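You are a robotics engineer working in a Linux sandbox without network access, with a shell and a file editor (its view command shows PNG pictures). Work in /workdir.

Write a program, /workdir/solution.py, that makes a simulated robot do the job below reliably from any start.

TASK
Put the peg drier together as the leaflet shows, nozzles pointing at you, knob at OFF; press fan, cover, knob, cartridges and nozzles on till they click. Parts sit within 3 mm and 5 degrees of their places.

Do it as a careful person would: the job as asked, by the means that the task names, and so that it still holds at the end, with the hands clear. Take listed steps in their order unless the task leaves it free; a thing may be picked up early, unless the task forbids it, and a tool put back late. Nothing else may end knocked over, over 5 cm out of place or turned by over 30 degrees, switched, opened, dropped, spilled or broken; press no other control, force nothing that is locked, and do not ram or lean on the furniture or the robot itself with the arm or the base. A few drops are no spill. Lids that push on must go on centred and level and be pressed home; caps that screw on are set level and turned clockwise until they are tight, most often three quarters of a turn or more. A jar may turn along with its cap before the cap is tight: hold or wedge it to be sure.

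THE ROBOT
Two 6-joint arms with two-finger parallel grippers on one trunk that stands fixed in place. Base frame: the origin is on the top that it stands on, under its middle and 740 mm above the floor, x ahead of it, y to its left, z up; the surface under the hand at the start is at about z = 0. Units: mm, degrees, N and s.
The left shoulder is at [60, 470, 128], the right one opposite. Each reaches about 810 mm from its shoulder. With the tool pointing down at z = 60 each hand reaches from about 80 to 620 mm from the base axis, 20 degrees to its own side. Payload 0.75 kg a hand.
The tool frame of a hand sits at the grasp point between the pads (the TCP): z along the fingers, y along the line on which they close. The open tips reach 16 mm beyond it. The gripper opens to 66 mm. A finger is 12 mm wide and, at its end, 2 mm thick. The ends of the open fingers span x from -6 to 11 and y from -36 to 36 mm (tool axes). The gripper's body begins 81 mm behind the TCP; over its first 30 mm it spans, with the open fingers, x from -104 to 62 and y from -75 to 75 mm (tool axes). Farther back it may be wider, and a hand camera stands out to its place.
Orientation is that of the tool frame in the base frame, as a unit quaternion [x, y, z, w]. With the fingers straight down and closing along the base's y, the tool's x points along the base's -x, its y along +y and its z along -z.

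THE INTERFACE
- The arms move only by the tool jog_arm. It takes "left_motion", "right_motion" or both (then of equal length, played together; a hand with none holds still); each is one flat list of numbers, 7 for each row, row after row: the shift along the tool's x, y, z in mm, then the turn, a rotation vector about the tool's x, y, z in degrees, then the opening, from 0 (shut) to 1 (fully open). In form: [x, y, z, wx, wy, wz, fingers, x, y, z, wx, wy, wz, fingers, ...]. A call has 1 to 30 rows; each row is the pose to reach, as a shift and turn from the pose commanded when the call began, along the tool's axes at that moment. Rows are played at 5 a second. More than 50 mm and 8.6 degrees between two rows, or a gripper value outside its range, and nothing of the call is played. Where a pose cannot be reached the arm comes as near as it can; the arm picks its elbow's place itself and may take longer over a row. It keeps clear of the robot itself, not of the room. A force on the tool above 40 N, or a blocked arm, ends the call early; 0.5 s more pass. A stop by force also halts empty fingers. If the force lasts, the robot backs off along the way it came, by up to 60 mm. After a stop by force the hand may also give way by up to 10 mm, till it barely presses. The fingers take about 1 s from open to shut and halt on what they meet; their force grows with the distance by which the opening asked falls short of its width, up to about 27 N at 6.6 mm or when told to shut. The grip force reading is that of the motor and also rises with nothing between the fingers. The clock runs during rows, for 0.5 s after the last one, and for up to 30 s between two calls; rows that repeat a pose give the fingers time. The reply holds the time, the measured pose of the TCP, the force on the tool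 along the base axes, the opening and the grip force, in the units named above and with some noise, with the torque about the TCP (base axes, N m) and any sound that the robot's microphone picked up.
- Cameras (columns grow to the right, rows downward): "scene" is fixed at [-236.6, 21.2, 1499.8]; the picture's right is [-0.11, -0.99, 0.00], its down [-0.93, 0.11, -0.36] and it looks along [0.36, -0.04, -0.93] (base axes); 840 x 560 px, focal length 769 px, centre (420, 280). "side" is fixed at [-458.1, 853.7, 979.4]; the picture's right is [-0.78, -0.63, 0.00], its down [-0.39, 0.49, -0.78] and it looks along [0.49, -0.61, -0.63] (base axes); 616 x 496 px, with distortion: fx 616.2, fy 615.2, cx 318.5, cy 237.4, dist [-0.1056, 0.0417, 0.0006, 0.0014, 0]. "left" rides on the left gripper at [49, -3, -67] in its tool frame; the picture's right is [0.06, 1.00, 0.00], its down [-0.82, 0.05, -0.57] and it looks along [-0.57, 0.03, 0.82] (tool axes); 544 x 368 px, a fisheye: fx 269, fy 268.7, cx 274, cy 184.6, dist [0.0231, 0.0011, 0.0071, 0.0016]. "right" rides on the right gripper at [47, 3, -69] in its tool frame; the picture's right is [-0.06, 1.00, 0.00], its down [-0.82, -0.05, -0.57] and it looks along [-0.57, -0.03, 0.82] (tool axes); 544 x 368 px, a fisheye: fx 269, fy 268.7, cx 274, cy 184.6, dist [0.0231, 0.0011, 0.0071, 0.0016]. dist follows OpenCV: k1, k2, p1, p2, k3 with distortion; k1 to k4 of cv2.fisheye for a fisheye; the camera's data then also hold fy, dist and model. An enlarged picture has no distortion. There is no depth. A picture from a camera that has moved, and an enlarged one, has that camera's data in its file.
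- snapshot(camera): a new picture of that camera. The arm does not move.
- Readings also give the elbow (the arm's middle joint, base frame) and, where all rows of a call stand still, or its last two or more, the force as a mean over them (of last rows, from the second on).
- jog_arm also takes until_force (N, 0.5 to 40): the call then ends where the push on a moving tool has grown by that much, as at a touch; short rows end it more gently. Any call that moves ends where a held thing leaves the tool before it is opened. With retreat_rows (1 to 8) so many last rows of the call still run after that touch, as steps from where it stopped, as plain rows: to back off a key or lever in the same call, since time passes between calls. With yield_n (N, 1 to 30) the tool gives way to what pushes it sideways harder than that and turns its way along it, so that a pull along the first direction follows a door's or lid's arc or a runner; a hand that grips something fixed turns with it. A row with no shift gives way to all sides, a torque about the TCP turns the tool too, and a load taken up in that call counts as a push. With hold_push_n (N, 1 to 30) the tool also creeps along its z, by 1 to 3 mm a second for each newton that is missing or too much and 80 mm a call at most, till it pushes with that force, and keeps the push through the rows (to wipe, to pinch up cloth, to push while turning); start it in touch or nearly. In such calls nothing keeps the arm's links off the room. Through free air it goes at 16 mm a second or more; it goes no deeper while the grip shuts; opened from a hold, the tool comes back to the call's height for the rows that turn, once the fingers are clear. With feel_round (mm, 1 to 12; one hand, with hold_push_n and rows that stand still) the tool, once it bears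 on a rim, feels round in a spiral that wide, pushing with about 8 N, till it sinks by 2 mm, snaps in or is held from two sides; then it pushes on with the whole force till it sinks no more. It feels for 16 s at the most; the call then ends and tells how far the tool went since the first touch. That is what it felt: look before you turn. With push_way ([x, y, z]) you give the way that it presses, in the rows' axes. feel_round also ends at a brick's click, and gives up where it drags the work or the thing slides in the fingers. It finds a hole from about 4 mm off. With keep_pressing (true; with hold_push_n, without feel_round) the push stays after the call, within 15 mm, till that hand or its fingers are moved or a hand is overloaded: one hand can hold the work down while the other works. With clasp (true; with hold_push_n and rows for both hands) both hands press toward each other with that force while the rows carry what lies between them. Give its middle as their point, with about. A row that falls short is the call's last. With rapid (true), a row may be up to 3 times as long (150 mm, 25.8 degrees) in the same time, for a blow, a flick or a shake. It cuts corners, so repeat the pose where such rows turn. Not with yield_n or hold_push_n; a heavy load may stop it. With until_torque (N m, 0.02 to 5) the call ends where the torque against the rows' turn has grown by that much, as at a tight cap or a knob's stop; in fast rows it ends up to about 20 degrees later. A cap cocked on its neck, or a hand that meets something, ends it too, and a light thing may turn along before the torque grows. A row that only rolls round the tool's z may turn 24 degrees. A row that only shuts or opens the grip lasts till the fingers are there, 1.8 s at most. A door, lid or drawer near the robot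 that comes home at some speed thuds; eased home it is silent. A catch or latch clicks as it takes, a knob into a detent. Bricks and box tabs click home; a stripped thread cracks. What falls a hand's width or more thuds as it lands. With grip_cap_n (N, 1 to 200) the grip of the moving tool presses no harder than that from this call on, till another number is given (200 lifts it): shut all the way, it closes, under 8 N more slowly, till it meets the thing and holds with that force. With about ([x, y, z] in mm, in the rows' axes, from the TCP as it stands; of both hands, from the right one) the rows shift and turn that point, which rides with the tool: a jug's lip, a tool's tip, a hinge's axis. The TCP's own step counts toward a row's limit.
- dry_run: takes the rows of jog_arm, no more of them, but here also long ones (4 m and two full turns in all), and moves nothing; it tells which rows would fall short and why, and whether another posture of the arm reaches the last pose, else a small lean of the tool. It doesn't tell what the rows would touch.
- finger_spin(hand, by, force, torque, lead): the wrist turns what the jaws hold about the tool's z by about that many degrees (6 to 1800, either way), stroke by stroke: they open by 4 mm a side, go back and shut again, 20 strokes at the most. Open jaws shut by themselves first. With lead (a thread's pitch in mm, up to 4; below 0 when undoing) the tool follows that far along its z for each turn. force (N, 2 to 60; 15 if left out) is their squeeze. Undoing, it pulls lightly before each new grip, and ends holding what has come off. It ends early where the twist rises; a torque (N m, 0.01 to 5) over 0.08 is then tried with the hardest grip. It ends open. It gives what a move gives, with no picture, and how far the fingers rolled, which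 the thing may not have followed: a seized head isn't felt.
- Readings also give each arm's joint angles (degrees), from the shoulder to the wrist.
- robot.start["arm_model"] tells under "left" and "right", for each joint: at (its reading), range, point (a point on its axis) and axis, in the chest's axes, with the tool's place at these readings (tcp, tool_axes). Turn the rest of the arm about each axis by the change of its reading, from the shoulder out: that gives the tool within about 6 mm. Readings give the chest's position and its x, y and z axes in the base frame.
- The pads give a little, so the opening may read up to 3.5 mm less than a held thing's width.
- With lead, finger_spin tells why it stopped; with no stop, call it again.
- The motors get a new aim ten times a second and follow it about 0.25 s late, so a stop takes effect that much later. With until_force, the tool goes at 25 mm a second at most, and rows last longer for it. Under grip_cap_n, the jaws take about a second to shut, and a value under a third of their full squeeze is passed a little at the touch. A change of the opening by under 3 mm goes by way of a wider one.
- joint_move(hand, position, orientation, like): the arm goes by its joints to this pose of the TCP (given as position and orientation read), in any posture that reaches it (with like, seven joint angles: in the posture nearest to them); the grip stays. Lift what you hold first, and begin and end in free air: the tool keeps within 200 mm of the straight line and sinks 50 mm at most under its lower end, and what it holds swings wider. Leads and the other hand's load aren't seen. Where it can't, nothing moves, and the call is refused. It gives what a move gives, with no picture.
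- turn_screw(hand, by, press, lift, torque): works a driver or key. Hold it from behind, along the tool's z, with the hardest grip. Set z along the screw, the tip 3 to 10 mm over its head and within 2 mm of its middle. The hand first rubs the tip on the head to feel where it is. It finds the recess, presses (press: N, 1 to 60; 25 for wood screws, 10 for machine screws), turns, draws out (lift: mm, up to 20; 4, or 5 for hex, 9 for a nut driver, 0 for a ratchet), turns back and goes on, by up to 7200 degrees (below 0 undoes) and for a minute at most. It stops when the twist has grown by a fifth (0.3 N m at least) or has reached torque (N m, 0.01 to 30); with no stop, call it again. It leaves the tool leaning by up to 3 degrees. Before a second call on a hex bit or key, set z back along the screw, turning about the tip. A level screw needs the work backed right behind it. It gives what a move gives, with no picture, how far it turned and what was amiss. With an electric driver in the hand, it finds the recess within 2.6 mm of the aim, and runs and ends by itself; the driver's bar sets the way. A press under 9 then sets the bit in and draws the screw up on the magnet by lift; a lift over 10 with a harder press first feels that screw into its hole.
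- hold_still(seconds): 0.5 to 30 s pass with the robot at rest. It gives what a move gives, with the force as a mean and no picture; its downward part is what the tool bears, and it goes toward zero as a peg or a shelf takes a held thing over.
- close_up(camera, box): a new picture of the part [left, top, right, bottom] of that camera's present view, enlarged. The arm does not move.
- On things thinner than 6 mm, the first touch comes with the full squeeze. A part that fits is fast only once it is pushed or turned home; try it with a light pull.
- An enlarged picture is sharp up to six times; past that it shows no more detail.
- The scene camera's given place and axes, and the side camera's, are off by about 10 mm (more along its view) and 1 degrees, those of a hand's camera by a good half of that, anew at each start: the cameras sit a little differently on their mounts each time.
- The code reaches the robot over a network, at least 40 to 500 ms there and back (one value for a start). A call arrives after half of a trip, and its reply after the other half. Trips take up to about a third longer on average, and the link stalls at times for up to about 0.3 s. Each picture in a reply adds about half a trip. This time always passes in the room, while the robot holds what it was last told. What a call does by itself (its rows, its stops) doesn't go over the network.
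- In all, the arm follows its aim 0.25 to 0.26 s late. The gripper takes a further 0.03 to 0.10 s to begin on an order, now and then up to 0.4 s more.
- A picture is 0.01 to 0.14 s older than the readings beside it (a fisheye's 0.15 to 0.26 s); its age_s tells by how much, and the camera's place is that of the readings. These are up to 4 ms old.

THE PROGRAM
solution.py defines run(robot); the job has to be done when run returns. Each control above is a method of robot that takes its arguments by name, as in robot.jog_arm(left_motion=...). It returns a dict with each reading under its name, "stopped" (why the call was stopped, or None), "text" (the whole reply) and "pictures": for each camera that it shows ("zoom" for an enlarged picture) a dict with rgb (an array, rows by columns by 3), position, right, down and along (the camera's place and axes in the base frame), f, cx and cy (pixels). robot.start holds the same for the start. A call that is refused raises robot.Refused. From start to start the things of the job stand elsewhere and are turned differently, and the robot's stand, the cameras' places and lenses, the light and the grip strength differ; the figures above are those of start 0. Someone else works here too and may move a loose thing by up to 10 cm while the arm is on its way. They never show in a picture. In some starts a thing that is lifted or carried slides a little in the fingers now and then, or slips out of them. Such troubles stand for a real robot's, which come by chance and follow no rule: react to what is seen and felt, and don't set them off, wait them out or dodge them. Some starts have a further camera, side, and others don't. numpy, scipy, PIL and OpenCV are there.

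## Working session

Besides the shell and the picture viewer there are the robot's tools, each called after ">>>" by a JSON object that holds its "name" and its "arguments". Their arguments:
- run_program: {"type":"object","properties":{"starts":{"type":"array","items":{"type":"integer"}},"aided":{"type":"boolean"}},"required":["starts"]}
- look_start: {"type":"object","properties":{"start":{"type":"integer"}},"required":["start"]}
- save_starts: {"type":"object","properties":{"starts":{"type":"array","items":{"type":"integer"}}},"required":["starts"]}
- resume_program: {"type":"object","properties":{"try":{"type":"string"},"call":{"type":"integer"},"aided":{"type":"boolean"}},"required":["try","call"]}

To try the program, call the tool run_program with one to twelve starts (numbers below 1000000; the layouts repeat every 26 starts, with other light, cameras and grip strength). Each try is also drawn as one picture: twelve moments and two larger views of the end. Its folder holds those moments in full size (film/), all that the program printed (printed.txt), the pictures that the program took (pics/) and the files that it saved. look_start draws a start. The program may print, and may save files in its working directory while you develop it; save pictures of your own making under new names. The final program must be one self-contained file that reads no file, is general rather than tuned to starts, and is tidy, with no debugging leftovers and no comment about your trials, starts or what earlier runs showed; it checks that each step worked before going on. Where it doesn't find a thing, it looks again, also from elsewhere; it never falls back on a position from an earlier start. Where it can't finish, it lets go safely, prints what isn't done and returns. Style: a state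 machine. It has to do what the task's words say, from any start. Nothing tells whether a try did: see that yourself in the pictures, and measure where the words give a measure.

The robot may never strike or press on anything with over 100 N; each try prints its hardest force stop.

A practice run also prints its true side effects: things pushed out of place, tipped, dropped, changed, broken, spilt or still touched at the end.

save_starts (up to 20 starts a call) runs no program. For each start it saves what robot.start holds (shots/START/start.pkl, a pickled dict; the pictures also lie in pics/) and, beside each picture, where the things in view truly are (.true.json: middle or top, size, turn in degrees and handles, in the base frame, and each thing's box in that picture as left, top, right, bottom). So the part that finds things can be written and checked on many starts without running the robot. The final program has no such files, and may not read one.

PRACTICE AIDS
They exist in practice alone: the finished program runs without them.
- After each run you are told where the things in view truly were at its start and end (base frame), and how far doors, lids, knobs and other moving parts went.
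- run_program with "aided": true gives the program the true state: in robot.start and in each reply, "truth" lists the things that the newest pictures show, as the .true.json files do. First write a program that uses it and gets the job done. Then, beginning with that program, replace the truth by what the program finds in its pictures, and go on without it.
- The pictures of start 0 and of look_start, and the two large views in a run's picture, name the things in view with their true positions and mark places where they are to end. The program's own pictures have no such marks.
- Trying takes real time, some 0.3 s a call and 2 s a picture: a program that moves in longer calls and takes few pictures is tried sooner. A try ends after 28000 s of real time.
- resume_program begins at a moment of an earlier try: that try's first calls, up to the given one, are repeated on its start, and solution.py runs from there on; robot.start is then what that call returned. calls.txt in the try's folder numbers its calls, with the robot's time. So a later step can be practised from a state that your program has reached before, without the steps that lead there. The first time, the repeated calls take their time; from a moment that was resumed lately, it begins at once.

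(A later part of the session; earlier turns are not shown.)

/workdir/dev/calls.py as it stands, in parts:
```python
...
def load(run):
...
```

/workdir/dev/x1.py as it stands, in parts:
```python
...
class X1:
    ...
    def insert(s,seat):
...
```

```bash
cd /workdir && cat dev/harness.py dev/laterr.py dev/laterr2.py dev/dbg.py dev/sh.py dev/calls.py dev/brief.py
```

```text
# ===== development harness (not part of the final program)
import sys as _sys, pickle as _pk, time as _time, os as _os, traceback as _tb
_sys.path.insert(0,'/workdir/dev')
np.set_printoptions(linewidth=200,suppress=True,precision=1)
class Logged:
    def __init__(s,robot): s._r=robot; s.start=robot.start; s.Refused=robot.Refused; s.n=0; s.last=robot.start; s.truth=robot.start.get('truth'); s.f=open('texts.txt','w'); s.t=0; s.pic=None
    def __getattr__(s,name):
        def call(**k):
            r=getattr(s._r,name)(**k); s.n+=1
            if 'left_position' in r: s.last=r; s.t=r['time_s']
            if r.get('truth'): s.truth=r['truth']
            e=extra(r); s.pending=(s.n,name,k,{a:b for a,b in r.items() if a not in('pictures','text')},e); s.dump()
            s.f.write(f"#{s.n} {name} {({a:(b if not a.endswith('_motion') else (len(b)//7,b[-7:])) for a,b in k.items()})}\n"+e+'\n'); s.f.flush()
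            if name=='jog_arm' and ('heard' in e or r['stopped'] or 'reach' in e): note('   !',' | '.join(x for x in e.split(' | ')[1:] if not x.startswith('stops so'))[:200])
            return r
        return call
    def dump(s):
        n,name,k,r,e=s.pending; job=globals().get('JOB'); arms=getattr(job,'arms',[])
        row=dict(n=n,name=name,args=k,reply=r,extra=e,state=getattr(job,'state',None),goal=getattr(job,'goal',None),base=job.world.base.pose if hasattr(job,'world') else None,
                 arms={a.side:dict(aim=a.aim,cal=(a.offsets,a.mount,a.foot),held=a.held and a.held.model.name,grasp=a.grasp) for a in arms})
        with open('calls.pkl','ab') as f: _pk.dump(row,f)
def extra(r): return ' | '.join(l for l in r['text'].split('\n') if l and not l.startswith(('left_','right_','chest','left joints','right joints','truth')))
_log=None
def note(*a):
    global _log
    _log=_log or open('log.txt','w'); print(*a,file=_log,flush=True)
NAMES={'peg drier base':BASE,'air filter':FILTER,'drip tray':TRAY,'riser tube':TUBE,'fan wheel':FAN,'filter cover':COVER,'timer knob':KNOB,'scent cartridge':CARTRIDGE,'air nozzle':NOZZLE}
def save_view(view,items,name):
    import dbg
    _os.makedirs('fits',exist_ok=True)
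    cv2.imwrite(f'fits/{name}.jpg',dbg.draw(view,items,text=name),[1,80])
    _pk.dump(dict(jpg=cv2.imencode('.jpg',(view.rgb*140).clip(0,255).astype('u1'),[1,97])[1],f=view.f,centre=view.centre,pose=view.pose,
                  screens=[(s.corners.astype('f4'),s.planes.astype('f4')) for s in view.screens if len(view.rgb)>600 or s.hides(view.eye,view.eye+600*unit(s.corners[:3]*.9+.1*s.corners.mean(0)-view.eye),0).any()],items=[(m.name,p) for m,p in items]),open(f'fits/{name}.pkl','wb'))
def _install(r):
    g=globals(); fit0=fit; play0=Arm.play; inner=[0]
    def fit1(views,model,pose,spread,reach,pivot=None,tries=5):
        out=fit0(views,model,pose,spread,reach,pivot,tries); caller=_sys._getframe(1)
        while caller.f_code.co_name=='<genexpr>' or caller.f_code.co_name=='best_of': caller=caller.f_back
        who=caller.f_code.co_name
        if who=='fit_held' and tries==1: return out
        if who in ('sight','measure_held','measure_base','line_up','check','calibrate','examine','inspect','fit_held','measure_seat'):
            inner[0]+=1; name=f'{r.n:04d}_{who}_{model.name}'; pv=shift(*carry(pose,[model.middle])[0]) if pivot is None else pivot
            if who!='examine' or out[1]>.6: note(f'    fit {name} a={out[1]:.2f}',motion_of(inv(pv)@out[0]@inv(pose)@pv))
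            v=views[-1]
            if out[1]>=getattr(v,'best',{}).get(name,0): v.best={**getattr(v,'best',{}),name:out[1]}; save_view(v,[(model,out[0])],name)
        return out
    g['fit']=fit1
    find0=World.find_parts
    def find1(w,view):
        find0(w,view); save_view(view,[(t.model,t.pose) for t in w.loose+[w.base]],f'{r.n:04d}_survey')
        note('    missing',[m.name for m in HOLDS for _ in range(w.missing(m))],'base',place_of(w.base.pose),yaw_of(w.base.pose).round(1))
    World.find_parts=find1
    def traced(name):
        f0=getattr(Arm,name)
        def f(arm,goal,point,*a,**k):
            try: return f0(arm,goal,point,*a,**k)
            finally: note(f'      {name}{a or ""} #{r.n} miss',arm.miss(goal,point),'rot',motion_of(inv(goal)@arm.tool)[3:],*(['h',JOB.height().round(1),'off',JOB.offset()] if arm.held and JOB.state in ('enter','press') else []),'F',np.array(r.last[arm.side+'_ft_force']).round(0))
        setattr(Arm,name,f)
    traced('ease'); traced('press')
    touch0=Job.touch_down; lower0=Arm.lower; hs=[]
    def lower1(arm,d):
        lower0(arm,d); hs.append(JOB.height())
    def touch1(job,arm,h):
        hs[:]=[job.height()]; o=job.offset(); n=r.n
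        try: touch0(job,arm,h)
        finally: note(f'      touch({h}) #{n}-{r.n}',np.array(hs),'off',o,job.offset(),'F',np.array(r.last[arm.side+'_ft_force']).round(0))
    Arm.lower=lower1; Job.touch_down=touch1
    def state(name):
        f0=getattr(Job,name)
        def f(job):
            global JOB
            JOB=job; job.state=name; c=_time.process_time(); note(f'{name.upper()} #{r.n} t={r.t:.0f}')
            try: return f0(job)
            except (Setback,r.Refused) as e: note('  SETBACK',e,f'#{r.n}'); raise
            finally:
                m=job.move
                if name=='plan' and m.arm: h=HOLDS[m.thing.model]; note('  ==',m.arm.side,m.thing.model.name,m.thing.middle.round(0),f'tilt {tilt_of(m.thing.pose):.0f} lean {h.leans[m.choice[0],0]} head {HEADINGS[m.choice[1]]} cost {m.cost:.1f}','seat' if m.seat else 'table',place_of(m.goal),f'cpu {_time.process_time()-c:.1f}')
                if name=='pick': note('    opening',m.arm.opening)
                if name in ('check','set_down','calibrate','survey') and r.truth:
                    P=job.world.base.pose if name in ('calibrate','survey') else job.goal; model=BASE if name in ('calibrate','survey') else m.thing.model
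                    tb=[t for t in r.truth if NAMES.get(t['name']) is BASE]
                    for t in r.truth:
                        d=np.array(t['centre'])-carry(P,[model.middle])[0]
                        if NAMES.get(t['name']) is model and norm(d[:2])<40: note('    truth-goal',d,'yaw',wrap(t['yaw']-yaw_of(P)).round(1),'tilt',t['tilt'])
        setattr(Job,name,f)
    for s in State:
        if s is not State.DONE: state(s.name.lower())
def run(robot):
    r=Logged(robot); _install(r); job=Job(r)
    try: job.run()
    except Exception: print(_tb.format_exc()[-900:])
    print(f'calls {r.n} t={r.t:.0f} cpu={_time.process_time():.0f} setbacks {job.setbacks}')
"""true offset of the held part from its true seat minus the believed one, per ENTER, in level tool axes (x toward camera, y closing)"""
import sys; sys.path.insert(0,'/workdir/dev')
from calls import *
from itertools import groupby
np.set_printoptions(precision=1)
N={'filter':'air filter','tray':'drip tray','tube':'riser tube','fan':'fan wheel','cover':'filter cover','knob':'timer knob','cartridge':'scent cartridge','nozzle':'air nozzle'}; M={m.name:m for m in HOLDS}
def near(r,name,p):
    ts=[t for t in r['reply'].get('truth',[]) if t['name']==N[name]]
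    t=min(ts,key=lambda t:norm(np.array(t['centre'])-p),default=None)
    return t if t and norm(np.array(t['centre'])-p)<30 else None
def table(run):
    rows=load(run); end=[r for r in rows if r['reply'].get('truth')]; out=[]
    for st,g in groupby(rows,key=lambda r:r['state']):
        g=list(g)
        if st!='enter': continue
        s,a=[(s,a) for s,a in g[0]['arms'].items() if a['held']][0]; m=M[a['held']]; G=g[0]['goal']; home=carry(G,[m.middle])[0]
        fin=next((t for t in (near(r,m.name,home) for r in end[::-1][:60]) if t),None)
        if not fin: continue
        E=[]; A=[]; L=[]
        for r in g:
            x=r['arms'][s]; P=x['tool']@x['grasp']; c=carry(P,[m.middle])[0]; t=near(r,m.name,c)
            if t and r['name']=='jog_arm' and P[2,3]-G[2,3]>{'tube':27,'nozzle':18,'cover':19,'fan':12.5,'filter':6,'tray':7,'knob':10,'cartridge':14}[m.name]+1.5:
                E.append(np.array(t['centre'])-fin['centre']-(c-home)); A.append(t['tilt']); L.append(wrap(t['yaw']-fin['yaw']-yaw_of(P)+yaw_of(G),180))
        if not E: continue
        T=x['tool']; y=unit(T[:3,1]*[1,1,0]); xx=np.cross(y,[0,0,-1.]); e=np.mean(E,0); rad=unit((place_of(T)-SHOULDERS[s])*[1,1,0])
        out.append(dict(n=g[0]['n'],s=s,m=m.name,e=e,t=np.array([e@xx,e@y,e[2]]),r=np.array([e@rad,e@np.cross([0,0,1],rad)]),tilt=np.mean(A),yaw=np.mean(L),lean=np.degrees(np.arcsin(T[:3,2]@xx)),q=x['q'],next=rows[g[-1]["n"]]['state'] if g[-1] is not rows[-1] else '',gy=x['grasp']))
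    return out
if __name__=='__main__':
    for run in sys.argv[2:]:
        print('#',run); last=None
        for o in table(run):
            if o['m'][:3] not in sys.argv[1] and sys.argv[1]!='all': continue
            key=(o['s'],o['m'],round(o['lean']/5))
            if key==last and o['m'] not in('tube','nozzle'): continue
            last=key
            print(o['n'],o['s'][0],o['m'][:4],f"L{o['lean']:.0f}",'tool',o['t'],'rad',o['r'],f"tilt {o['tilt']:.1f}",f"yaw {o['yaw']:.1f}" if M[o['m']].period else '',f"q3 {o['q'][2]:.0f}",o['next'][0])
import sys,glob; sys.path.insert(0,'/workdir/dev')
from laterr import *
from dbg import unpack
np.set_printoptions(precision=1)
for run in sys.argv[1:]:
    rows=load(run); end=[r for r in rows if r['reply'].get('truth')]; last=None; print('#',run)
    for o in table(run):
        if o['m'] in('tube','nozzle'): continue
        key=(o['s'],o['m'],round(o['lean']/5))
        if key==last: continue
        last=key; n=o['n']; r=rows[n-1]; G=r['goal']; s=o['s']; m=M[o['m']]; home=carry(G,[m.middle])[0]
        f=[f for k in range(n-1,n-5,-1) for f in glob.glob(f'/workdir/runs/{run}/fits/{k:04d}_measure_base_base.pkl')][0]; k=int(f.split('/')[-1][:4])
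        v=unpack(f); B=v.items[0][1]; pv=shift(*home[:2],DECK); F,a=fit([v],BASE,B,[5,5,8,2,2,2],3,pv,8)
        fin=next(t for t in (near(q,m.name,home) for q in end[::-1][:60]) if t)
        j=next(q for q in rows[k-1::-1] if q['name']!='close_up'); x=j['arms'][s]; c=carry(x['tool']@r['arms'][s]['grasp'],[m.middle])[0]; t=near(j,m.name,c)
        e0=np.array(t['centre'])-fin['centre']-(c-home) if t else np.zeros(3)*np.nan
        print(n,s[0],m.name[:4],f"L{o['lean']:.0f}",'peck',o['e'],'peek',e0,'off',(c-home).round(0),f'free a{a:.2f}',motion_of(inv(pv)@F@inv(B)@pv))
from lib import *
import pickle
np.set_printoptions(linewidth=200,suppress=True,precision=2)
def draw(view,items,k=1,crop=False,text=''):
    im=(view.rgb*150).clip(0,255).astype('u1')[...,::-1].copy(); allp=[]
    if k!=1: im=cv2.resize(im,None,fx=k,fy=k,interpolation=cv2.INTER_CUBIC)
    for model,pose in items:
        m=match_edges(view,model,pose,1.0)
        for r in m:
            p=(view.pixels(r[:3])+.5)*k-.5; good=abs(r[6])<np.hypot(.5,r[8]) and r[7]>.3; allp.append(p)
            cv2.circle(im,(int(p[0]*16),int(p[1]*16)),16,(0,255,0) if good else (0,0,255),-1,cv2.LINE_AA,4)
    if crop and allp:
        a=np.array(allp); c=(a.min(0)+a.max(0))/2; h=(a.max(0)-a.min(0)).max()*.6+5
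        im=cv2.warpAffine(im,np.array([[1,0,h-c[0]],[0,1,h-c[1]]])*crop/(2*h),(crop,crop),flags=cv2.INTER_LINEAR)
    if text: cv2.putText(im,text,(4,16),0,.5,(0,255,255),1,cv2.LINE_AA)
    return im
def sheet(ims,cols,name='/workdir/v/a.png'):
    h=max(i.shape[0] for i in ims); w=max(i.shape[1] for i in ims)
    ims=[np.pad(i,((0,h-i.shape[0]),(0,w-i.shape[1]),(0,0))) for i in ims]; ims+=[ims[0]*0]*(-len(ims)%cols)
    cv2.imwrite(name,np.vstack([np.hstack(ims[j:j+cols]) for j in range(0,len(ims),cols)]))

def unpack(f):
    d=pickle.load(open(f,'rb')) if isinstance(f,str) else f; rgb=d['rgb'].astype('f4')/100 if 'rgb' in d else (lambda a:(a/np.float32(140)+np.float32(1e-3))*(a.max(2,keepdims=True)>2))(cv2.imdecode(d['jpg'],1))
    v=View(rgb,d['f'],d['centre'],d['pose'],[Solid(c,p.astype(float)) for c,p in d['screens']]); v.items=d.get('items'); return v
def image(v): return (v.rgb*150).clip(0,255).astype('u1')[...,::-1].copy()
def runfile(n,name):
    import glob; return sorted(glob.glob(f'/workdir/runs/*_start{n}/fits/*_{name}.pkl'))
import sys,glob,cv2,numpy as np
run=sys.argv[1]; ims=[]; S=int(sys.argv[2])
for k in sys.argv[3:]:
    for f in sorted(glob.glob(f'/workdir/runs/{run}/fits/{int(k):04d}_*.jpg' if k.isdigit() else f'/workdir/runs/{run}/fits/*{k}*.jpg')):
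        i=cv2.imread(f); ims.append(cv2.resize(i,(S*i.shape[1]//i.shape[0],S),interpolation=cv2.INTER_AREA))
w=max(i.shape[1] for i in ims); ims=[np.pad(i,((0,0),(0,w-i.shape[1]),(0,0))) for i in ims]; c=min(len(ims),max(1,1640//w)); ims+=[ims[0]*0]*(-len(ims)%c)
cv2.imwrite('/workdir/v/a.png',np.vstack([np.hstack(ims[j:j+c]) for j in range(0,len(ims),c)])); print(len(ims))
"""load calls.pkl: adds per arm q (reading joints), c (commanded joints after the call), q0/c0 (before), tool (corrected)"""
import pickle,sys; sys.path.insert(0,'/workdir/dev')
from lib import *
np.set_printoptions(linewidth=200,suppress=True,precision=2)
def load(run):
    rows=[]; f=open(f'/workdir/runs/{run}/calls.pkl','rb')
    while True:
        try: rows.append(pickle.load(f))
        except Exception: break
    last={}
    for r in rows:
        for s,a in r['arms'].items():
            nom=shift(*SHOULDERS[s]); rep=r['reply']
            if f'{s}_position' in rep:
                P=shift(*rep[f'{s}_position']); P[:3,:3]=Rotation.from_quat(rep[f'{s}_orientation']).as_matrix(); a['q']=solve(nom,P)
                a['F']=np.array(rep[f'{s}_ft_force']); a['T']=np.array(rep[f'{s}_ft_torque'])
            else: a['q']=last.get(s,np.zeros(6))
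            a['q0']=last.get(s,a['q']); last[s]=a['q']; a['c0']=a['c']=solve(nom,a['aim']); a['rows']=None
            m=r['args'].get(f'{s}_motion')
            if m is not None:
                a['rows']=solve(nom,a['aim']@pose_of(np.reshape(m,(-1,7))[:,:6])); a['c']=a['rows'][-1]
            a['tool']=links(a['cal'][2],a['q']+a['cal'][0])[2]
    return rows
"""one line per move from log.txt"""
import sys,re
for d in sys.argv[1:]:
    print('##',d); out=[]; st=''
    for l in open(f'/workdir/runs/{d}/log.txt'):
        l=l.rstrip(); w=l.split()
        if l[0].isalpha():
            st=w[0]
            if st=='APPROACH': out.append(f"\n{w[1]} {cur}")
            if st=='ENTER': out.append(' E')
            if st=='PRESS': out.append(' P')
            if st in('TURN_BASE','EXAMINE','SURVEY','ADJUST','INSPECT'): out.append(' '+st[:4]+w[1])
        elif w[0]=='==': cur=f"{w[1][0].upper()} {w[2][:4]} L{w[w.index('lean')+1]} "+('' if 'seat' in w else 'table')
        elif w[0]=='fit' and st not in('CALIBRATE','ENTER') and 'sight' not in w[1] and 'examine' not in w[1]: out.append(' '+w[1].split('_')[-2][:2]+(w[2][4:] if w[2][2]=='0' else '99'))
        elif w[0]=='SETBACK': out.append(' !!'+' '.join(w[2:])[:26])
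        elif w[0].startswith('press'): out.append('.')
        elif w[0].startswith('touch') and st=='ENTER': out.append('v')
        elif w[0]=='!' and 'heard' in l: out.append('<'+l.split('heard: ')[1][:4]+'>')
    print(re.sub(r'\.{4,}',lambda m:f'.{len(m[0])}',''.join(out)))
```

```bash
cd /workdir && export OMP_NUM_THREADS=1 && python dev/laterr.py fan,fil,cov,car,tra,kno 021_start14 021_start11 021_start2 021_start17 021_start22 021_start25; ls runs/021_start14/fits | sed -n 15,50p | grep jpg
```

```text
# 021_start14
77 l fan L28 tool [ 0.4 -1.7 -0.3] rad [1.4 1. ] tilt 1.8  q3 80 l
331 l fan L11 tool [ 3.8  0.3 -0.7] rad [2.2 3.1] tilt 1.4  q3 61 l
572 l fan L-1 tool [-0.6  2.  -1.5] rad [0. 2.] tilt 1.1  q3 58 p
617 l filt L0 tool [-0.1  1.7  1.3] rad [-0.4  1.6] tilt 1.5  q3 57 p
651 l cove L-12 tool [ 0.3  2.  -2. ] rad [-0.8  1.8] tilt 1.1  q3 73 p
697 r cart L-13 tool [ 0.4  0.3 -0.1] rad [0.3 0.4] tilt 0.3 yaw 0.0 q3 63 p
813 r knob L0 tool [1.8 0.2 0.5] rad [-0.4  1.8] tilt 0.2 yaw -0.2 q3 84 p
846 l tray L12 tool [1.2 0.4 0.1] rad [-1.  -0.8] tilt 0.7 yaw -0.0 q3 88 p
937 r tray L11 tool [1.5 0.2 0.2] rad [-0.2  1.5] tilt 0.7 yaw -0.4 q3 110 p
# 021_start11
60 l fan L35 tool [ 1.2 -1.7 -0.7] rad [1.7 1.2] tilt 1.2  q3 43 l
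543 l fan L-37 tool [ 1.   0.8 -2.1] rad [-0.8  0.9] tilt 1.7  q3 53 l
722 r filt L32 tool [ 3.  -0.4  2. ] rad [ 2.8 -1.2] tilt 2.5  q3 74 l
960 r filt L13 tool [1.7 1.9 1. ] rad [ 2.5 -0.6] tilt 1.3  q3 49 l
1003 r filt L11 tool [1.2 1.3 1.1] rad [ 1.7 -0.4] tilt 1.5  q3 53 p
1081 r cove L-12 tool [-0.1 -0.8 -1.2] rad [ 0.1 -0.8] tilt 0.5  q3 55 p
1137 r cart L25 tool [1.5 1.5 0.2] rad [ 2.1 -0.2] tilt 1.0 yaw -0.0 q3 55 l
1354 r cart L1 tool [ 0.7 -2.3  0. ] rad [ 1.2 -2.1] tilt 0.9 yaw -0.0 q3 66 p
1399 r knob L1 tool [ 1.1 -0.5  0. ] rad [-1.   0.6] tilt 0.8 yaw 0.0 q3 64 p
1459 l tray L12 tool [ 2.1 -0.6  0.1] rad [0.9 2. ] tilt 1.1 yaw 0.9 q3 65 l
1693 l tray L-0 tool [1.2 0.3 0. ] rad [-1.  -0.8] tilt 0.4 yaw 0.7 q3 58 p
1727 r tray L25 tool [ 2.5 -0.9  0.1] rad [ 2.5 -1. ] tilt 0.9 yaw -0.1 q3 102 l
# 021_start2
74 l fan L32 tool [-0.3 -2.1 -0.8] rad [-0.9  1.9] tilt 1.3  q3 47 l
222 l filt L33 tool [-2.  -1.   1.7] rad [-1.2  1.9] tilt 4.1  q3 41 l
272 l filt L32 tool [-2.2 -1.5  1.6] rad [-1.1  2.4] tilt 4.0  q3 40 l
340 l filt L38 tool [-2.1 -1.1  1.3] rad [-1.3  2. ] tilt 2.9  q3 51 r
497 r filt L13 tool [-0.3 -1.3  1.5] rad [0.5 1.2] tilt 2.1  q3 63 p
567 r filt L-4 tool [0.4 0.  1.4] rad [-0.2  0.3] tilt 1.4  q3 52 p
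641 r cove L11 tool [ 0.4 -0.8 -0.6] rad [-0.3  0.8] tilt 1.3  q3 58 p
706 r cart L11 tool [ 0.2 -0.6  0.8] rad [-0.1  0.6] tilt 0.7 yaw -0.0 q3 50 p
796 r cart L-1 tool [-0.3 -0.4  0.6] rad [-0.1 -0.5] tilt 1.0 yaw 0.6 q3 77 p
831 r knob L-1 tool [0.3 0.3 0.4] rad [-0.2  0.4] tilt 0.2 yaw 0.0 q3 70 p
864 l tray L11 tool [ 1.7 -1.7  0. ] rad [0.  2.4] tilt 0.7 yaw -0.0 q3 69 l
1099 l tray L2 tool [-0.2 -0.2  0.3] rad [ 0.2 -0. ] tilt 0.9 yaw -0.4 q3 54 p
1171 r tray L12 tool [-0.1 -1.   0.6] rad [0.7 0.7] tilt 0.5 yaw -0.2 q3 99 l
# 021_start17
322 l fan L1 tool [-1.4  0.1 -0.3] rad [0.1 1.4] tilt 1.0  q3 67 p
354 l filt L2 tool [ 0.6 -0.6  2.5] rad [-0.4 -0.7] tilt 3.1  q3 63 p
401 l cove L-1 tool [-0.4 -1.8 -0.1] rad [-1.8 -0.1] tilt 1.0  q3 65 p
440 r cart L-1 tool [ 0.4 -1.1 -0.1] rad [-1.2 -0.2] tilt 0.0 yaw -0.0 q3 73 p
503 r cart L25 tool [ 0.1 -1.1 -0.9] rad [-0.4  1. ] tilt 1.0 yaw -0.7 q3 66 p
556 r knob L0 tool [ 1.1  0.1 -0.2] rad [-0.6  0.9] tilt 0.4 yaw -0.4 q3 65 p
597 l tray L-2 tool [-0.7 -1.   0.3] rad [-1.2 -0.2] tilt 1.4 yaw -0.5 q3 102 l
785 r tray L14 tool [ 0.8  0.8 -0.5] rad [0.1 1.1] tilt 1.5 yaw 0.1 q3 71 l
# 021_start22
75 l fan L26 tool [-2.1 -0.1 -0.8] rad [-1.8 -1.1] tilt 1.0  q3 74 p
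137 l filt L13 tool [-0.1  0.4  0.5] rad [-0.3 -0.3] tilt 1.0  q3 59 p
169 l cove L-12 tool [-0.1 -0.9 -2.2] rad [ 0.2 -0.9] tilt 0.7  q3 55 p
205 r cart L10 tool [-1.3 -0.3  0. ] rad [-0.2  1.3] tilt 0.2 yaw -0.0 q3 58 p
259 r cart L-35 tool [ 0.9  0.2 -0.1] rad [-0.2  0.9] tilt 0.6 yaw -0.2 q3 105 p
296 r knob L-1 tool [1.2 1.2 1.1] rad [-0.1  1.7] tilt 0.1 yaw 0.1 q3 84 p
330 l tray L12 tool [-0.4 -0.1 -0.6] rad [-0.3 -0.3] tilt 0.4 yaw 0.1 q3 97 p
400 r tray L16 tool [-2.1  0.9 -0.3] rad [-1.9  1.4] tilt 0.7 yaw -0.6 q3 114 p
# 021_start25
78 l fan L33 tool [-2.   0.2 -0.7] rad [-1.8 -0.9] tilt 2.0  q3 53 l
212 l filt L29 tool [-2.   0.3  1. ] rad [-2.   0.5] tilt 3.1  q3 42 l
311 l cove L36 tool [-2.1  1.5 -1.5] rad [-2.5 -0.6] tilt 0.3  q3 57 p
352 r cart L25 tool [-2.2 -0.6 -0.7] rad [-2.1 -0.8] tilt 3.6 yaw 0.1 q3 52 l
584 r cart L-27 tool [ 0.6 -0.1 -0. ] rad [-0.4  0.4] tilt 1.0 yaw 0.1 q3 49 p
624 r cart L-1 tool [ 0.2 -0.7  0.8] rad [-0.7 -0.3] tilt 1.2 yaw -0.6 q3 65 p
660 r knob L-1 tool [-0.4  0.7  0. ] rad [-0.3  0.7] tilt 0.2 yaw 0.1 q3 61 p
701 l tray L12 tool [-0.8  0.2 -0.1] rad [-0.3 -0.7] tilt 1.0 yaw 0.2 q3 77 p
761 r tray L11 tool [-0.7 -1.   0.1] rad [0.2 1.2] tilt 0.9 yaw 0.0 q3 95 p
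0036_calibrate_base.jpg
0038_calibrate_base.jpg
0040_calibrate_base.jpg
0044_calibrate_base.jpg
0046_calibrate_base.jpg
0048_calibrate_base.jpg
0051_calibrate_base.jpg
0063_survey.jpg
0065_sight_fan.jpg
0074_fit_held_fan.jpg
0075_measure_base_base.jpg
0089_fit_held_fan.jpg
0098_fit_held_fan.jpg
0110_fit_held_fan.jpg
0123_fit_held_fan.jpg
0124_measure_base_base.jpg
0136_fit_held_fan.jpg
0147_fit_held_fan.jpg
```

```bash
cd /workdir && ls runs/021_start14/fits | grep jpg | awk -F_ '$1>=320 && $1<=345'; ls runs/021_start11/fits | grep jpg | awk -F_ '($1>=715 && $1<=735)||($1>=1130 && $1<=1140)||($1>=1452 && $1<=1462)'; grep -n -A14 "^LINE_UP #3[12]" runs/021_start14/log.txt | head -50
```

```text
0328_fit_held_fan.jpg
0329_measure_base_base.jpg
0342_fit_held_fan.jpg
0719_fit_held_filter.jpg
0720_measure_base_base.jpg
0733_fit_held_filter.jpg
1134_fit_held_cartridge.jpg
1135_measure_base_base.jpg
1456_fit_held_tray.jpg
1457_measure_base_base.jpg
193:LINE_UP #326 t=489
194-    fit 0328_fit_held_fan a=0.94 [-1.27 -0.85 -0.76  0.13  1.08 -0.21]
195-    fit 0329_measure_base_base a=0.99 [ 0.25  0.42  0.43 -0.04 -0.06  0.03]
196-ENTER #330 t=498
197-      ease #331 miss [ 0.04 -0.45  0.76] rot [-0.02  0.01  0.13] h 29.3 off [ 0.04 -0.45] F [ 1. -1.  4.]
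198-      ease #332 miss [-0.52  0.79  0.05] rot [ 0.07 -0.1   0.35] h 23.6 off [-0.52  0.79] F [ 1. -1.  4.]
199-      ease #333 miss [-1.42 -1.12 -0.02] rot [-0.23 -0.21 -0.16] h 19.5 off [-1.42 -1.12] F [-1.  0.  4.]
200-      ease #334 miss [-0.45 -0.15 -0.25] rot [ 0.12 -0.12 -0.13] h 17.3 off [-0.45 -0.15] F [-0.  2.  2.]
201-      ease #335 miss [-0.54  0.07 -0.66] rot [ 0.34 -0.12  0.02] h 15.3 off [-0.54  0.07] F [-2.  5.  2.]
202-      ease #336 miss [-0.54  0.07  0.14] rot [ 0.34 -0.12  0.02] h 15.1 off [-0.54  0.07] F [0. 0. 3.]
203-      touch(12.5) #336-340 [15.14 14.45 12.14 12.05 11.95] off [-0.54  0.07] [ 0.01 -0.57] F [ 1. -9. 12.]
204-      ease #341 miss [-0.03  0.03 -1.66] rot [-0.    0.47  0.24] h 26.8 off [-0.03  0.63] F [ 0. -3. -6.]
205-    fit 0342_fit_held_fan a=0.94 [ 0.15 -0.18 -0.7   0.24  0.1  -1.24]
206-      ease #343 miss [-1.8  -1.58  1.62] rot [-0.49  0.16  0.3 ] h 25.1 off [-1.8  -0.98] F [  6. -20.   0.]
207-      ease #344 miss [-0.25 -0.25  1.51] rot [-0.35  0.05 -0.04] h 21.0 off [-0.25  0.35] F [-0. -0.  4.]
```

```bash
cd /workdir && python - <<'E'
import cv2,numpy as np
fs=['021_start14/fits/0328_fit_held_fan','021_start14/fits/0329_measure_base_base','021_start11/fits/0719_fit_held_filter','021_start11/fits/0720_measure_base_base','021_start11/fits/1456_fit_held_tray','021_start11/fits/1457_measure_base_base']
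ims=[cv2.imread(f'runs/{f}.jpg') for f in fs]; print([i.shape for i in ims])
ims=[cv2.resize(i,(500,500),interpolation=cv2.INTER_AREA) for i in ims]
cv2.imwrite('v/a.png',np.vstack([np.hstack(ims[0::2]),np.hstack(ims[1::2])]))
E
```

```text
[(544, 544, 3), (544, 544, 3), (544, 544, 3), (544, 544, 3), (544, 544, 3), (544, 544, 3)]
```

View /workdir/v/a.png

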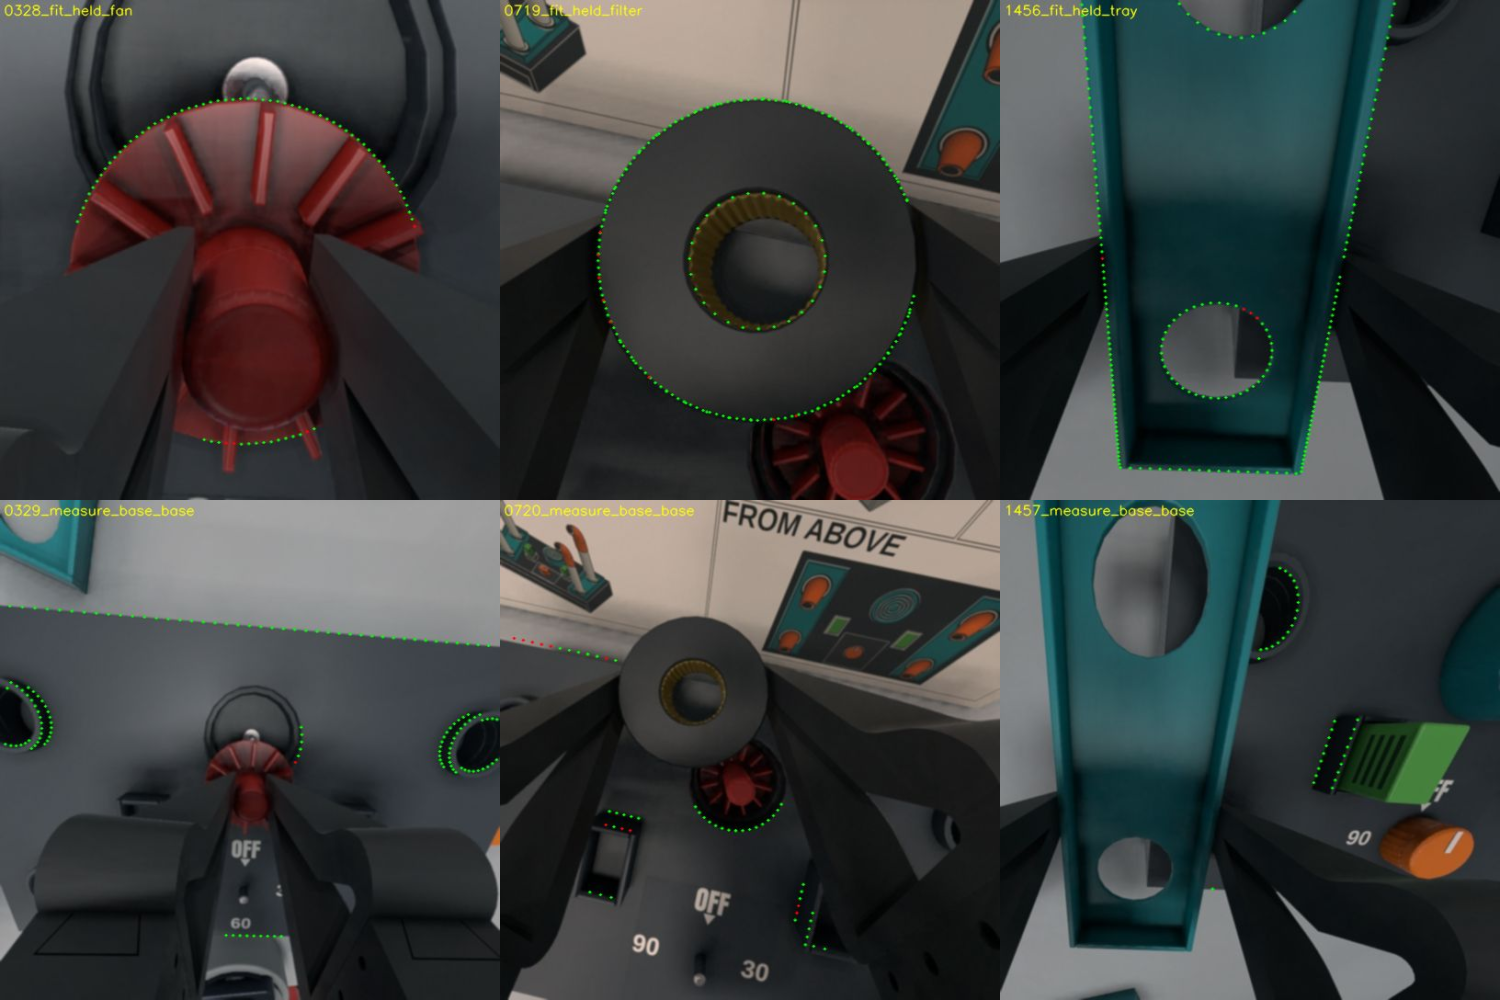

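```bash
cd /workdir && export OMP_NUM_THREADS=1 && python dev/laterr2.py 021_start14 021_start11 021_start2 | cut -c1-150; for r in 14 11 2 25; do echo $r; awk '/^  ==/{cur=$2" "$3" lean "$(NF-10)} /^PICK/{p=1} /fit_held/{if(p){print $2,$3,$4,$5,$6,$7,$8,$9,$10; p=0}}' runs/021_start$r/log.txt | head -14; done
```

```text
# 021_start14
77 l fan L28 peck [ 1.4 -1.  -0.3] peek [ 1.  -0.5 -0. ] off [42. 30. 42.] free a0.87 [ 0.1  1.2  2.1 -0.   0.6 -0. ]
331 l fan L11 peck [ 3.7 -1.  -0.7] peek [ 3.2 -1.1  0.5] off [-21.   6.  42.] free a0.99 [-0.  0.  0. -0. -0. -0.]
572 l fan L-1 peck [ 1.9  0.7 -1.5] peek [ 2.2  0.9 -1.4] off [ 19. -28.  40.] free a0.95 [-0.1  0.   0.  -0.2 -0.4  0.1]
617 l filt L0 peck [1.4 0.9 1.3] peek [0.6 1.2 1.1] off [51.  6. 39.] free a0.77 [ 0.2 -0.3 -0.9  0.4  0.9 -0.2]
651 l cove L-12 peck [ 1.5  1.4 -2. ] peek [ 1.   1.5 -2. ] off [-17. -50.  50.] free a0.95 [-1.   0.3  0.5  0.1 -1.   0.2]
697 r cart L-13 peck [-0.3  0.4 -0.1] peek [-0.6  0.3  0. ] off [22.  4. 45.] free a0.87 [-0.   0.  -0.1 -0.  -0.1 -0. ]
813 r knob L0 peck [-1.8 -0.   0.5] peek [-1.7 -0.1  0.9] off [ 35. -11.  41.] free a0.93 [ 0.   0.1  0.  -0.   0.  -0. ]
846 l tray L12 peck [-1.2  0.5  0.1] peek [-2.3  0.5  0.4] off [21. 46. 37.] free a0.96 [-0.2  0.  -0.6 -0.9  0.3  0.2]
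937 r tray L11 peck [-1.5  0.4  0.2] peek [-1.4  0.4  0. ] off [  8. -48.  38.] free a1.00 [-0.1 -0.  -0.2  0.4 -0.  -0.2]
# 021_start11
60 l fan L35 peck [ 2.  -0.6 -0.7] peek [ 2.1 -0.  -0.8] off [18. 45. 41.] free a0.89 [-0.   0.  -0.  -0.1 -0.   0. ]
543 l fan L-37 peck [ 0.2  1.3 -2.1] peek [ 0.6  1.8 -1.7] off [20.  0. 46.] free a0.86 [-0.1  0.1  0.1  0.  -0.   0.1]
722 r filt L32 peck [2.8 1.2 2. ] peek [3.4 0.6 1.8] off [38. 28. 32.] free a0.81 [ 0.2 -0.1  0.3  0.2 -0.3  0.1]
960 r filt L13 peck [2.2 1.3 1. ] peek [1.9 1.7 1. ] off [  9. -53.  36.] free a0.89 [-0.   0.  -0.1 -0.   0.   0. ]
1003 r filt L11 peck [1.5 1.  1.1] peek [1.  1.7 0.9] off [-38. -32.  36.] free a0.94 [ 0.1  0.  -0.1 -0.1 -0.  -0. ]
1081 r cove L-12 peck [ 0.7 -0.5 -1.2] peek [-0.5 -1.4 -1.6] off [ 49. -20.  49.] free a0.86 [ 0.  -0.1 -0.2  0.   0.1  0. ]
1137 r cart L25 peck [1.4 1.5 0.2] peek [1.3 1.5 0.5] off [-10. -35.  45.] free a0.94 [-0.  0.  0. -0. -0. -0.]
1354 r cart L1 peck [ 2.3 -0.6  0. ] peek [ 2.7 -1.2 -0.4] off [ 6. 21. 47.] free a0.92 [-0.1  0.  -0.  -0.  -0.1  0. ]
1399 r knob L1 peck [-1.1 -0.5  0. ] peek [-1.  -0.5 -0.2] off [ 36. -13.  42.] free a0.88 [-0.   0.2 -0.1 -0.  -0.1  0. ]
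1459 l tray L12 peck [2.1 0.6 0.1] peek [ 3.2  0.6 -0.4] off [-12.  48.  36.] free a1.00 [-0.   0.4  0.  -0.7 -0.  -0.4]
1693 l tray L-0 peck [-1.2  0.3  0. ] peek [-1.6  0.7 -0.1] off [ 1.  1. 35.] free a0.91 [-0.1 -0.  -0.1 -0.1 -0.   0.1]
1727 r tray L25 peck [2.5 0.8 0.1] peek [2.1 0.7 0.4] off [-19. -47.  37.] free a0.84 [-0.4 -0.2  1.6 -1.4 -1.5  0.6]
# 021_start2
74 l fan L32 peck [ 1.   1.8 -0.8] peek [ 0.7  1.7 -0.8] off [-47.  13.  45.] free a0.92 [-0.   0.1  0.  -0.  -0.  -0. ]
222 l filt L33 peck [0.8 2.  1.7] peek [0.4 1.7 2.1] off [-18. -46.  33.] free a0.94 [-0.  -0.1  0.1  0.1  0.   0. ]
272 l filt L32 peck [1.3 2.3 1.6] peek [1.2 2.8 1.3] off [18. 46. 33.] free a0.88 [-0.1 -0.   0.2 -0.1 -0.2 -0. ]
340 l filt L38 peck [0.8 2.2 1.3] peek [0.4 2.6 1.7] off [-30.  39.  33.] free a0.90 [-0.  0.  0. -0.  0.  0.]
497 r filt L13 peck [-0.5  1.2  1.5] peek [-0.2  0.8  0.8] off [-39. -32.  35.] free a0.95 [-0. -0.  0.  0. -0.  0.]
567 r filt L-4 peck [-0.4  0.   1.4] peek [ 0.  -0.2  1.4] off [ 33. -39.  34.] free a0.85 [ 0.  -0.  -0.   0.1 -0.1  0. ]
641 r cove L11 peck [-0.8  0.3 -0.6] peek [-0.6  0.2 -0.5] off [-38. -33.  47.] free a0.93 [-0.  -0.   0.1  0.1  0.   0. ]
706 r cart L11 peck [-0.6  0.2  0.8] peek [-0.6  0.8  0.3] off [-25. -22.  44.] free a0.94 [ 0. -0. -0.  0.  0.  0.]
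796 r cart L-1 peck [ 0.3 -0.4  0.6] peek [-0.4 -0.6  0.3] off [30. 22. 44.] free a0.92 [-0.5  0.2 -0.1 -0.2 -0.5  0.4]
831 r knob L-1 peck [-0.5  0.1  0.4] peek [-0.7  0.7  0.7] off [-5. 35. 38.] free a0.93 [ 0.  -0.  -0.1 -0.  -0.1  0. ]
864 l tray L11 peck [1.9 1.5 0. ] peek [ 1.2  1.7 -0.1] off [-10.  49.  38.] free a0.97 [ 0.3 -0.7 -1.5 -1.1 -0.6  0.3]
1099 l tray L2 peck [ 0.1 -0.2  0.3] peek [ 0.2  0.3 -0.1] off [20. 47. 35.] free a0.98 [-0.  -0.  -0.1 -0.  -0.   0. ]
1171 r tray L12 peck [0.  1.  0.6] peek [-0.4  1.4  0.9] off [-19. -49.  34.] free a1.00 [-0.2 -0.3  0.1  0.4 -0.3  0.2]
14
0074_fit_held_fan a=0.93 [-0.73 -0.94 0.48 0.13 -1.48 0.06] 
0328_fit_held_fan a=0.94 [-1.27 -0.85 -0.76 0.13 1.08 -0.21] 
0569_fit_held_fan a=0.94 [ 0.53 -0.99 -2.43 0.54 1.19 0.02]
0614_fit_held_filter a=0.89 [-2.4 -1.03 0.14 -0.17 -1.23 -1.18] 
0648_fit_held_cover a=0.99 [-1.77 -0.95 -1.07 0.27 0.25 -0.41] 
0694_fit_held_cartridge a=0.91 [-1.87 -0.61 0.11 -0.16 0.53 0.31] 
0743_fit_held_cartridge a=0.88 [-0.98 -0.56 0.63 0.41 1.33 0.01] 
0810_fit_held_knob a=0.95 [-1.11 -0.47 -0.21 0.28 -0.12 0.24] 
0843_fit_held_tray a=0.94 [-1.53 -1.02 0.19 -0.3 0.08 0.41] 
0909_fit_held_tray a=0.96 [ 0.02 -0.96 -0.07 0.63 0.12 -0.25]
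0934_fit_held_tray a=0.97 [-1.87 -0.5 -0.41 -0.45 0.34 0.02] 
0966_fit_held_tube a=0.98 [-1.01 -0.62 0.14 0.05 0.39 0.07] 
1003_fit_held_tube a=0.94 [ 0.02 -0.58 1.64 0.49 0.32 -0.18]
1061_fit_held_tube a=0.95 [-0.75 -0.58 -0.37 -0.28 -0.04 -0.4 ]
11
0057_fit_held_fan a=0.89 [-0.26 0.33 -0.02 -0.23 -0.45 0.92] 
0298_fit_held_fan a=0.87 [-0.39 0.42 -0.54 -0.02 -1.98 0.79] 
0540_fit_held_fan a=0.85 [-0.71 0.27 -1.22 -0.11 0.7 0.32] 
0719_fit_held_filter a=0.96 [-0.92 0.83 0.56 0.26 1.99 1.27] 
0957_fit_held_filter a=0.89 [-0.22 0.66 0.28 0.55 -0.63 1.35] 
1078_fit_held_cover a=0.98 [-1.09 0.86 -1.22 -0.21 0.04 0.28] 
1134_fit_held_cartridge a=1.00 [-0.78 0.58 -1.82 -0.05 -0.19 0.46] 
1351_fit_held_cartridge a=1.00 [-0.99 0.74 -2.03 0.36 -1. 0.7 ]
1396_fit_held_knob a=0.96 [-1.61 0.5 -0.6 0.09 -0.39 -0.71] 
1456_fit_held_tray a=0.98 [-2.43 0.34 -0.3 0.17 0.2 0.18] 
1690_fit_held_tray a=0.83 [-0.74 0.3 -0.08 -0.12 0.18 -0.38] 
1724_fit_held_tray a=0.95 [-0.79 0.64 0.09 0.36 0.28 -0.46] 
1853_fit_held_tube a=0.97 [-0.78 0.7 -2.26 0.11 0.12 -0.83] 
1886_fit_held_tube a=0.97 [-2.48 0.36 -1.31 0.16 0.31 0.35] 
2
0071_fit_held_fan a=0.88 [ 0.58 0.84 -0.38 -0.08 1.66 0.13]
0195_fit_held_filter a=0.97 [ 0.39 0.85 -0.53 0.19 1.01 -0.73]
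0219_fit_held_filter a=0.93 [-0.53 0.9 -0.06 -0.01 3.28 -1.45] 
0469_fit_held_filter a=0.92 [-0.95 0.8 0.12 0.03 -1.07 0.49] 
0494_fit_held_filter a=0.88 [-0.17 0.68 -0.03 0.28 -0.88 0.78] 
0564_fit_held_filter a=0.86 [-0.88 0.85 1.57 -0.6 3.03 -0.71] 
0638_fit_held_cover a=1.00 [-0.39 0.84 -0.77 0.05 1.39 -0.06] 
0703_fit_held_cartridge a=1.00 [ 1.79 0.56 -0.65 -0.49 1.32 -0.89]
0746_fit_held_cartridge a=0.93 [ 0.72 0.77 0.64 -0.15 5.36 -0.26]
0769_fit_held_cartridge a=0.96 [ 0.18 0.73 0.86 -0.7 2.95 0.06]
0793_fit_held_cartridge a=0.84 [-0.58 0.87 0.03 0.59 0.56 -0.75] 
0828_fit_held_knob a=0.95 [-0.42 0.52 -0.46 -0.14 0.53 -1.7 ]
0861_fit_held_tray a=1.00 [-1.18 0.9 -0.66 0.05 0.07 -0.22] 
1096_fit_held_tray a=0.92 [-1.36 0.75 -0.01 -0.82 0.26 -0.18] 
25
0075_fit_held_fan a=0.85 [ 1.21 0.06 -0.8 0.06 1.77 0.64]
0209_fit_held_filter a=0.93 [ 1.81 -0.16 0.73 0.19 2.4 -0.02]
0308_fit_held_cover a=1.00 [ 0.22 -0.2 -1.32 -0.03 -0.48 -0.24]
0349_fit_held_cartridge a=1.00 [ 1.03 0.23 -1.99 0.14 0.35 -0.05]
0581_fit_held_cartridge a=0.94 [ 1.04 0.49 -0.81 0.33 1.06 -0.47]
0621_fit_held_cartridge a=0.83 [-0.82 0.38 -0.05 -0.74 1.65 -1.05] 
0657_fit_held_knob a=0.97 [ 0.4 0.46 0.09 0.44 0.21 -0.18]
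0698_fit_held_tray a=0.96 [ 0.66 -0.01 0.39 0.39 0.03 -0.15]
0731_fit_held_tray a=0.98 [ 1.28 -0.12 -0.17 -0.58 -19.84 -0.17]
0758_fit_held_tray a=1.00 [ 0.66 0.26 -0.14 0.56 0.24 0.05]
0801_fit_held_tube a=0.98 [ 0.23 0.22 -0.53 0.01 0.4 0.51]
0843_fit_held_tube a=0.95 [ 0.94 -0.24 -1.29 -0.72 0.46 1.4
0880_fit_held_tube a=0.93 [-0.39 0.34 -0.53 -0.11 1.45 -0.34] 
0926_fit_held_tube a=0.93 [-0.45 0.25 1.21 -0.1 1.29 -0.07] 
```

```bash
cd /workdir && export OMP_NUM_THREADS=1 && python - <<'E'
import sys; sys.path.insert(0,'dev')
from calls import *
for run in ['14','11','2','25','22','17']:
    rows=load('021_start'+run); last=None; out=[]
    for r in rows:
        for t in r['reply'].get('truth',[]):
            if t['name']=='peg drier base':
                k=(t['centre'][0],t['centre'][1],t['yaw'])
                if k!=last: out.append(f"#{r['n']}{r['state'][:3] if r['state'] else ''}{k}")
                last=k
    print(run,len(out),' '.join(out[:14]))
print([t for t in rows[400]['reply'].get('truth',[])][:2])
E
sed -n 203,260p runs/021_start14/log.txt | cut -c1-130 | grep -v ease
```

```text
14 1 #1cal(196.0, -26.0, -99.0)
11 1 #1cal(423.0, -64.0, -90.0)
2 1 #1cal(402.0, -58.0, -97.0)
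25 2 #1cal(419.0, -42.0, -91.0) #192pre(419.0, -41.0, -91.0)
22 1 #1cal(284.0, -40.0, -90.0)
17 34 #1cal(329.0, -16.0, 4.0) #126tur(326.0, -14.0, 3.0) #127tur(320.0, -9.0, -2.0) #128tur(311.0, -3.0, -7.0) #129tur(306.0, 5.0, -12.0) #130tur(299.0, 9.0, -16.0) #131tur(292.0, 18.0, -21.0) #132tur(286.0, 21.0, -25.0) #133tur(281.0, 21.0, -27.0) #134tur(278.0, 20.0, -29.0) #169tur(278.0, 21.0, -30.0) #170tur(278.0, 23.0, -31.0) #171tur(277.0, 23.0, -34.0) #172tur(281.0, 28.0, -40.0)
[{'name': 'peg drier base', 'centre': [279.0, 27.0, 38.0], 'size': [320.0, 190.0, 76.0], 'yaw': -84.0, 'tilt': 0, 'foot_top_z': [0.0, 76.0]}, {'name': 'air filter', 'centre': [323.0, 32.0, 68.0], 'size': [51.0, 51.0, 26.0], 'yaw': 111.0, 'tilt': 0, 'foot_top_z': [55.0, 81.0]}]
      touch(12.5) #336-340 [15.14 14.45 12.14 12.05 11.95] off [-0.54  0.07] [ 0.01 -0.57] F [ 1. -9. 12.]
    fit 0342_fit_held_fan a=0.94 [ 0.15 -0.18 -0.7   0.24  0.1  -1.24]
      touch(12.5) #345-349 [18.2  15.79 13.28 12.79 12.69] off [-0.07  0.78] [-0.13  1.02] F [ 2. -7. 10.]
    fit 0351_fit_held_fan a=0.95 [ 0.05 -0.01  0.03  0.19 -0.04 -1.32]
      touch(12.5) #355-359 [17.39 16.8  15.49 15.01 14.91] off [1.03 0.17] [ 0.82 -1.03] F [  4. -13.   2.]
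    fit 0361_fit_held_fan a=0.95 [-0.24 -0.07  0.12  0.14  0.52 -0.32]
      touch(12.5) #366-371 [16.84 15.94 13.95 13.04 12.55 12.44] off [-0.56 -0.17] [-0.57 -1.03] F [ 2. -8. 13.]
LINE_UP #372 t=547
    fit 0374_fit_held_fan a=0.95 [-0.26 -0.02 -0.25 -0.06  0.74 -0.1 ]
    fit 0375_measure_base_base a=1.00 [ 0.17  0.39  0.53 -0.07 -0.05  0.03]
ENTER #376 t=552
      touch(12.5) #380-385 [15.95 14.05 13.85 12.65 12.45 12.35] off [-0.34 -0.04] [-0.55 -1.05] F [ 1. -6. 11.]
    fit 0387_fit_held_fan a=0.94 [ 0.15  0.07 -0.36  0.32 -0.08 -0.33]
      touch(12.5) #392-395 [16.46 14.35 14.25 14.05] off [-0.34  0.06] [-0.09 -0.42] F [-1.  2.  2.]
    fit 0397_fit_held_fan a=0.95 [-0.05 -0.03  0.12  0.09  0.06 -0.27]
      touch(12.5) #402-404 [14.71 14.52 14.33] off [0.89 1.24] [ 0.38 -0.38] F [-3.  7.  4.]
    fit 0406_fit_held_fan a=0.94 [ 0.02  0.07 -0.02  0.2  -0.07  0.03]
      touch(12.5) #411-414 [14.97 13.27 12.78 12.59] off [-0.35  0.75] [0.04 0.38] F [  2. -11.  11.]
    fit 0416_fit_held_fan a=0.95 [-0.01  0.17 -0.01  0.28 -0.08  0.67]
```

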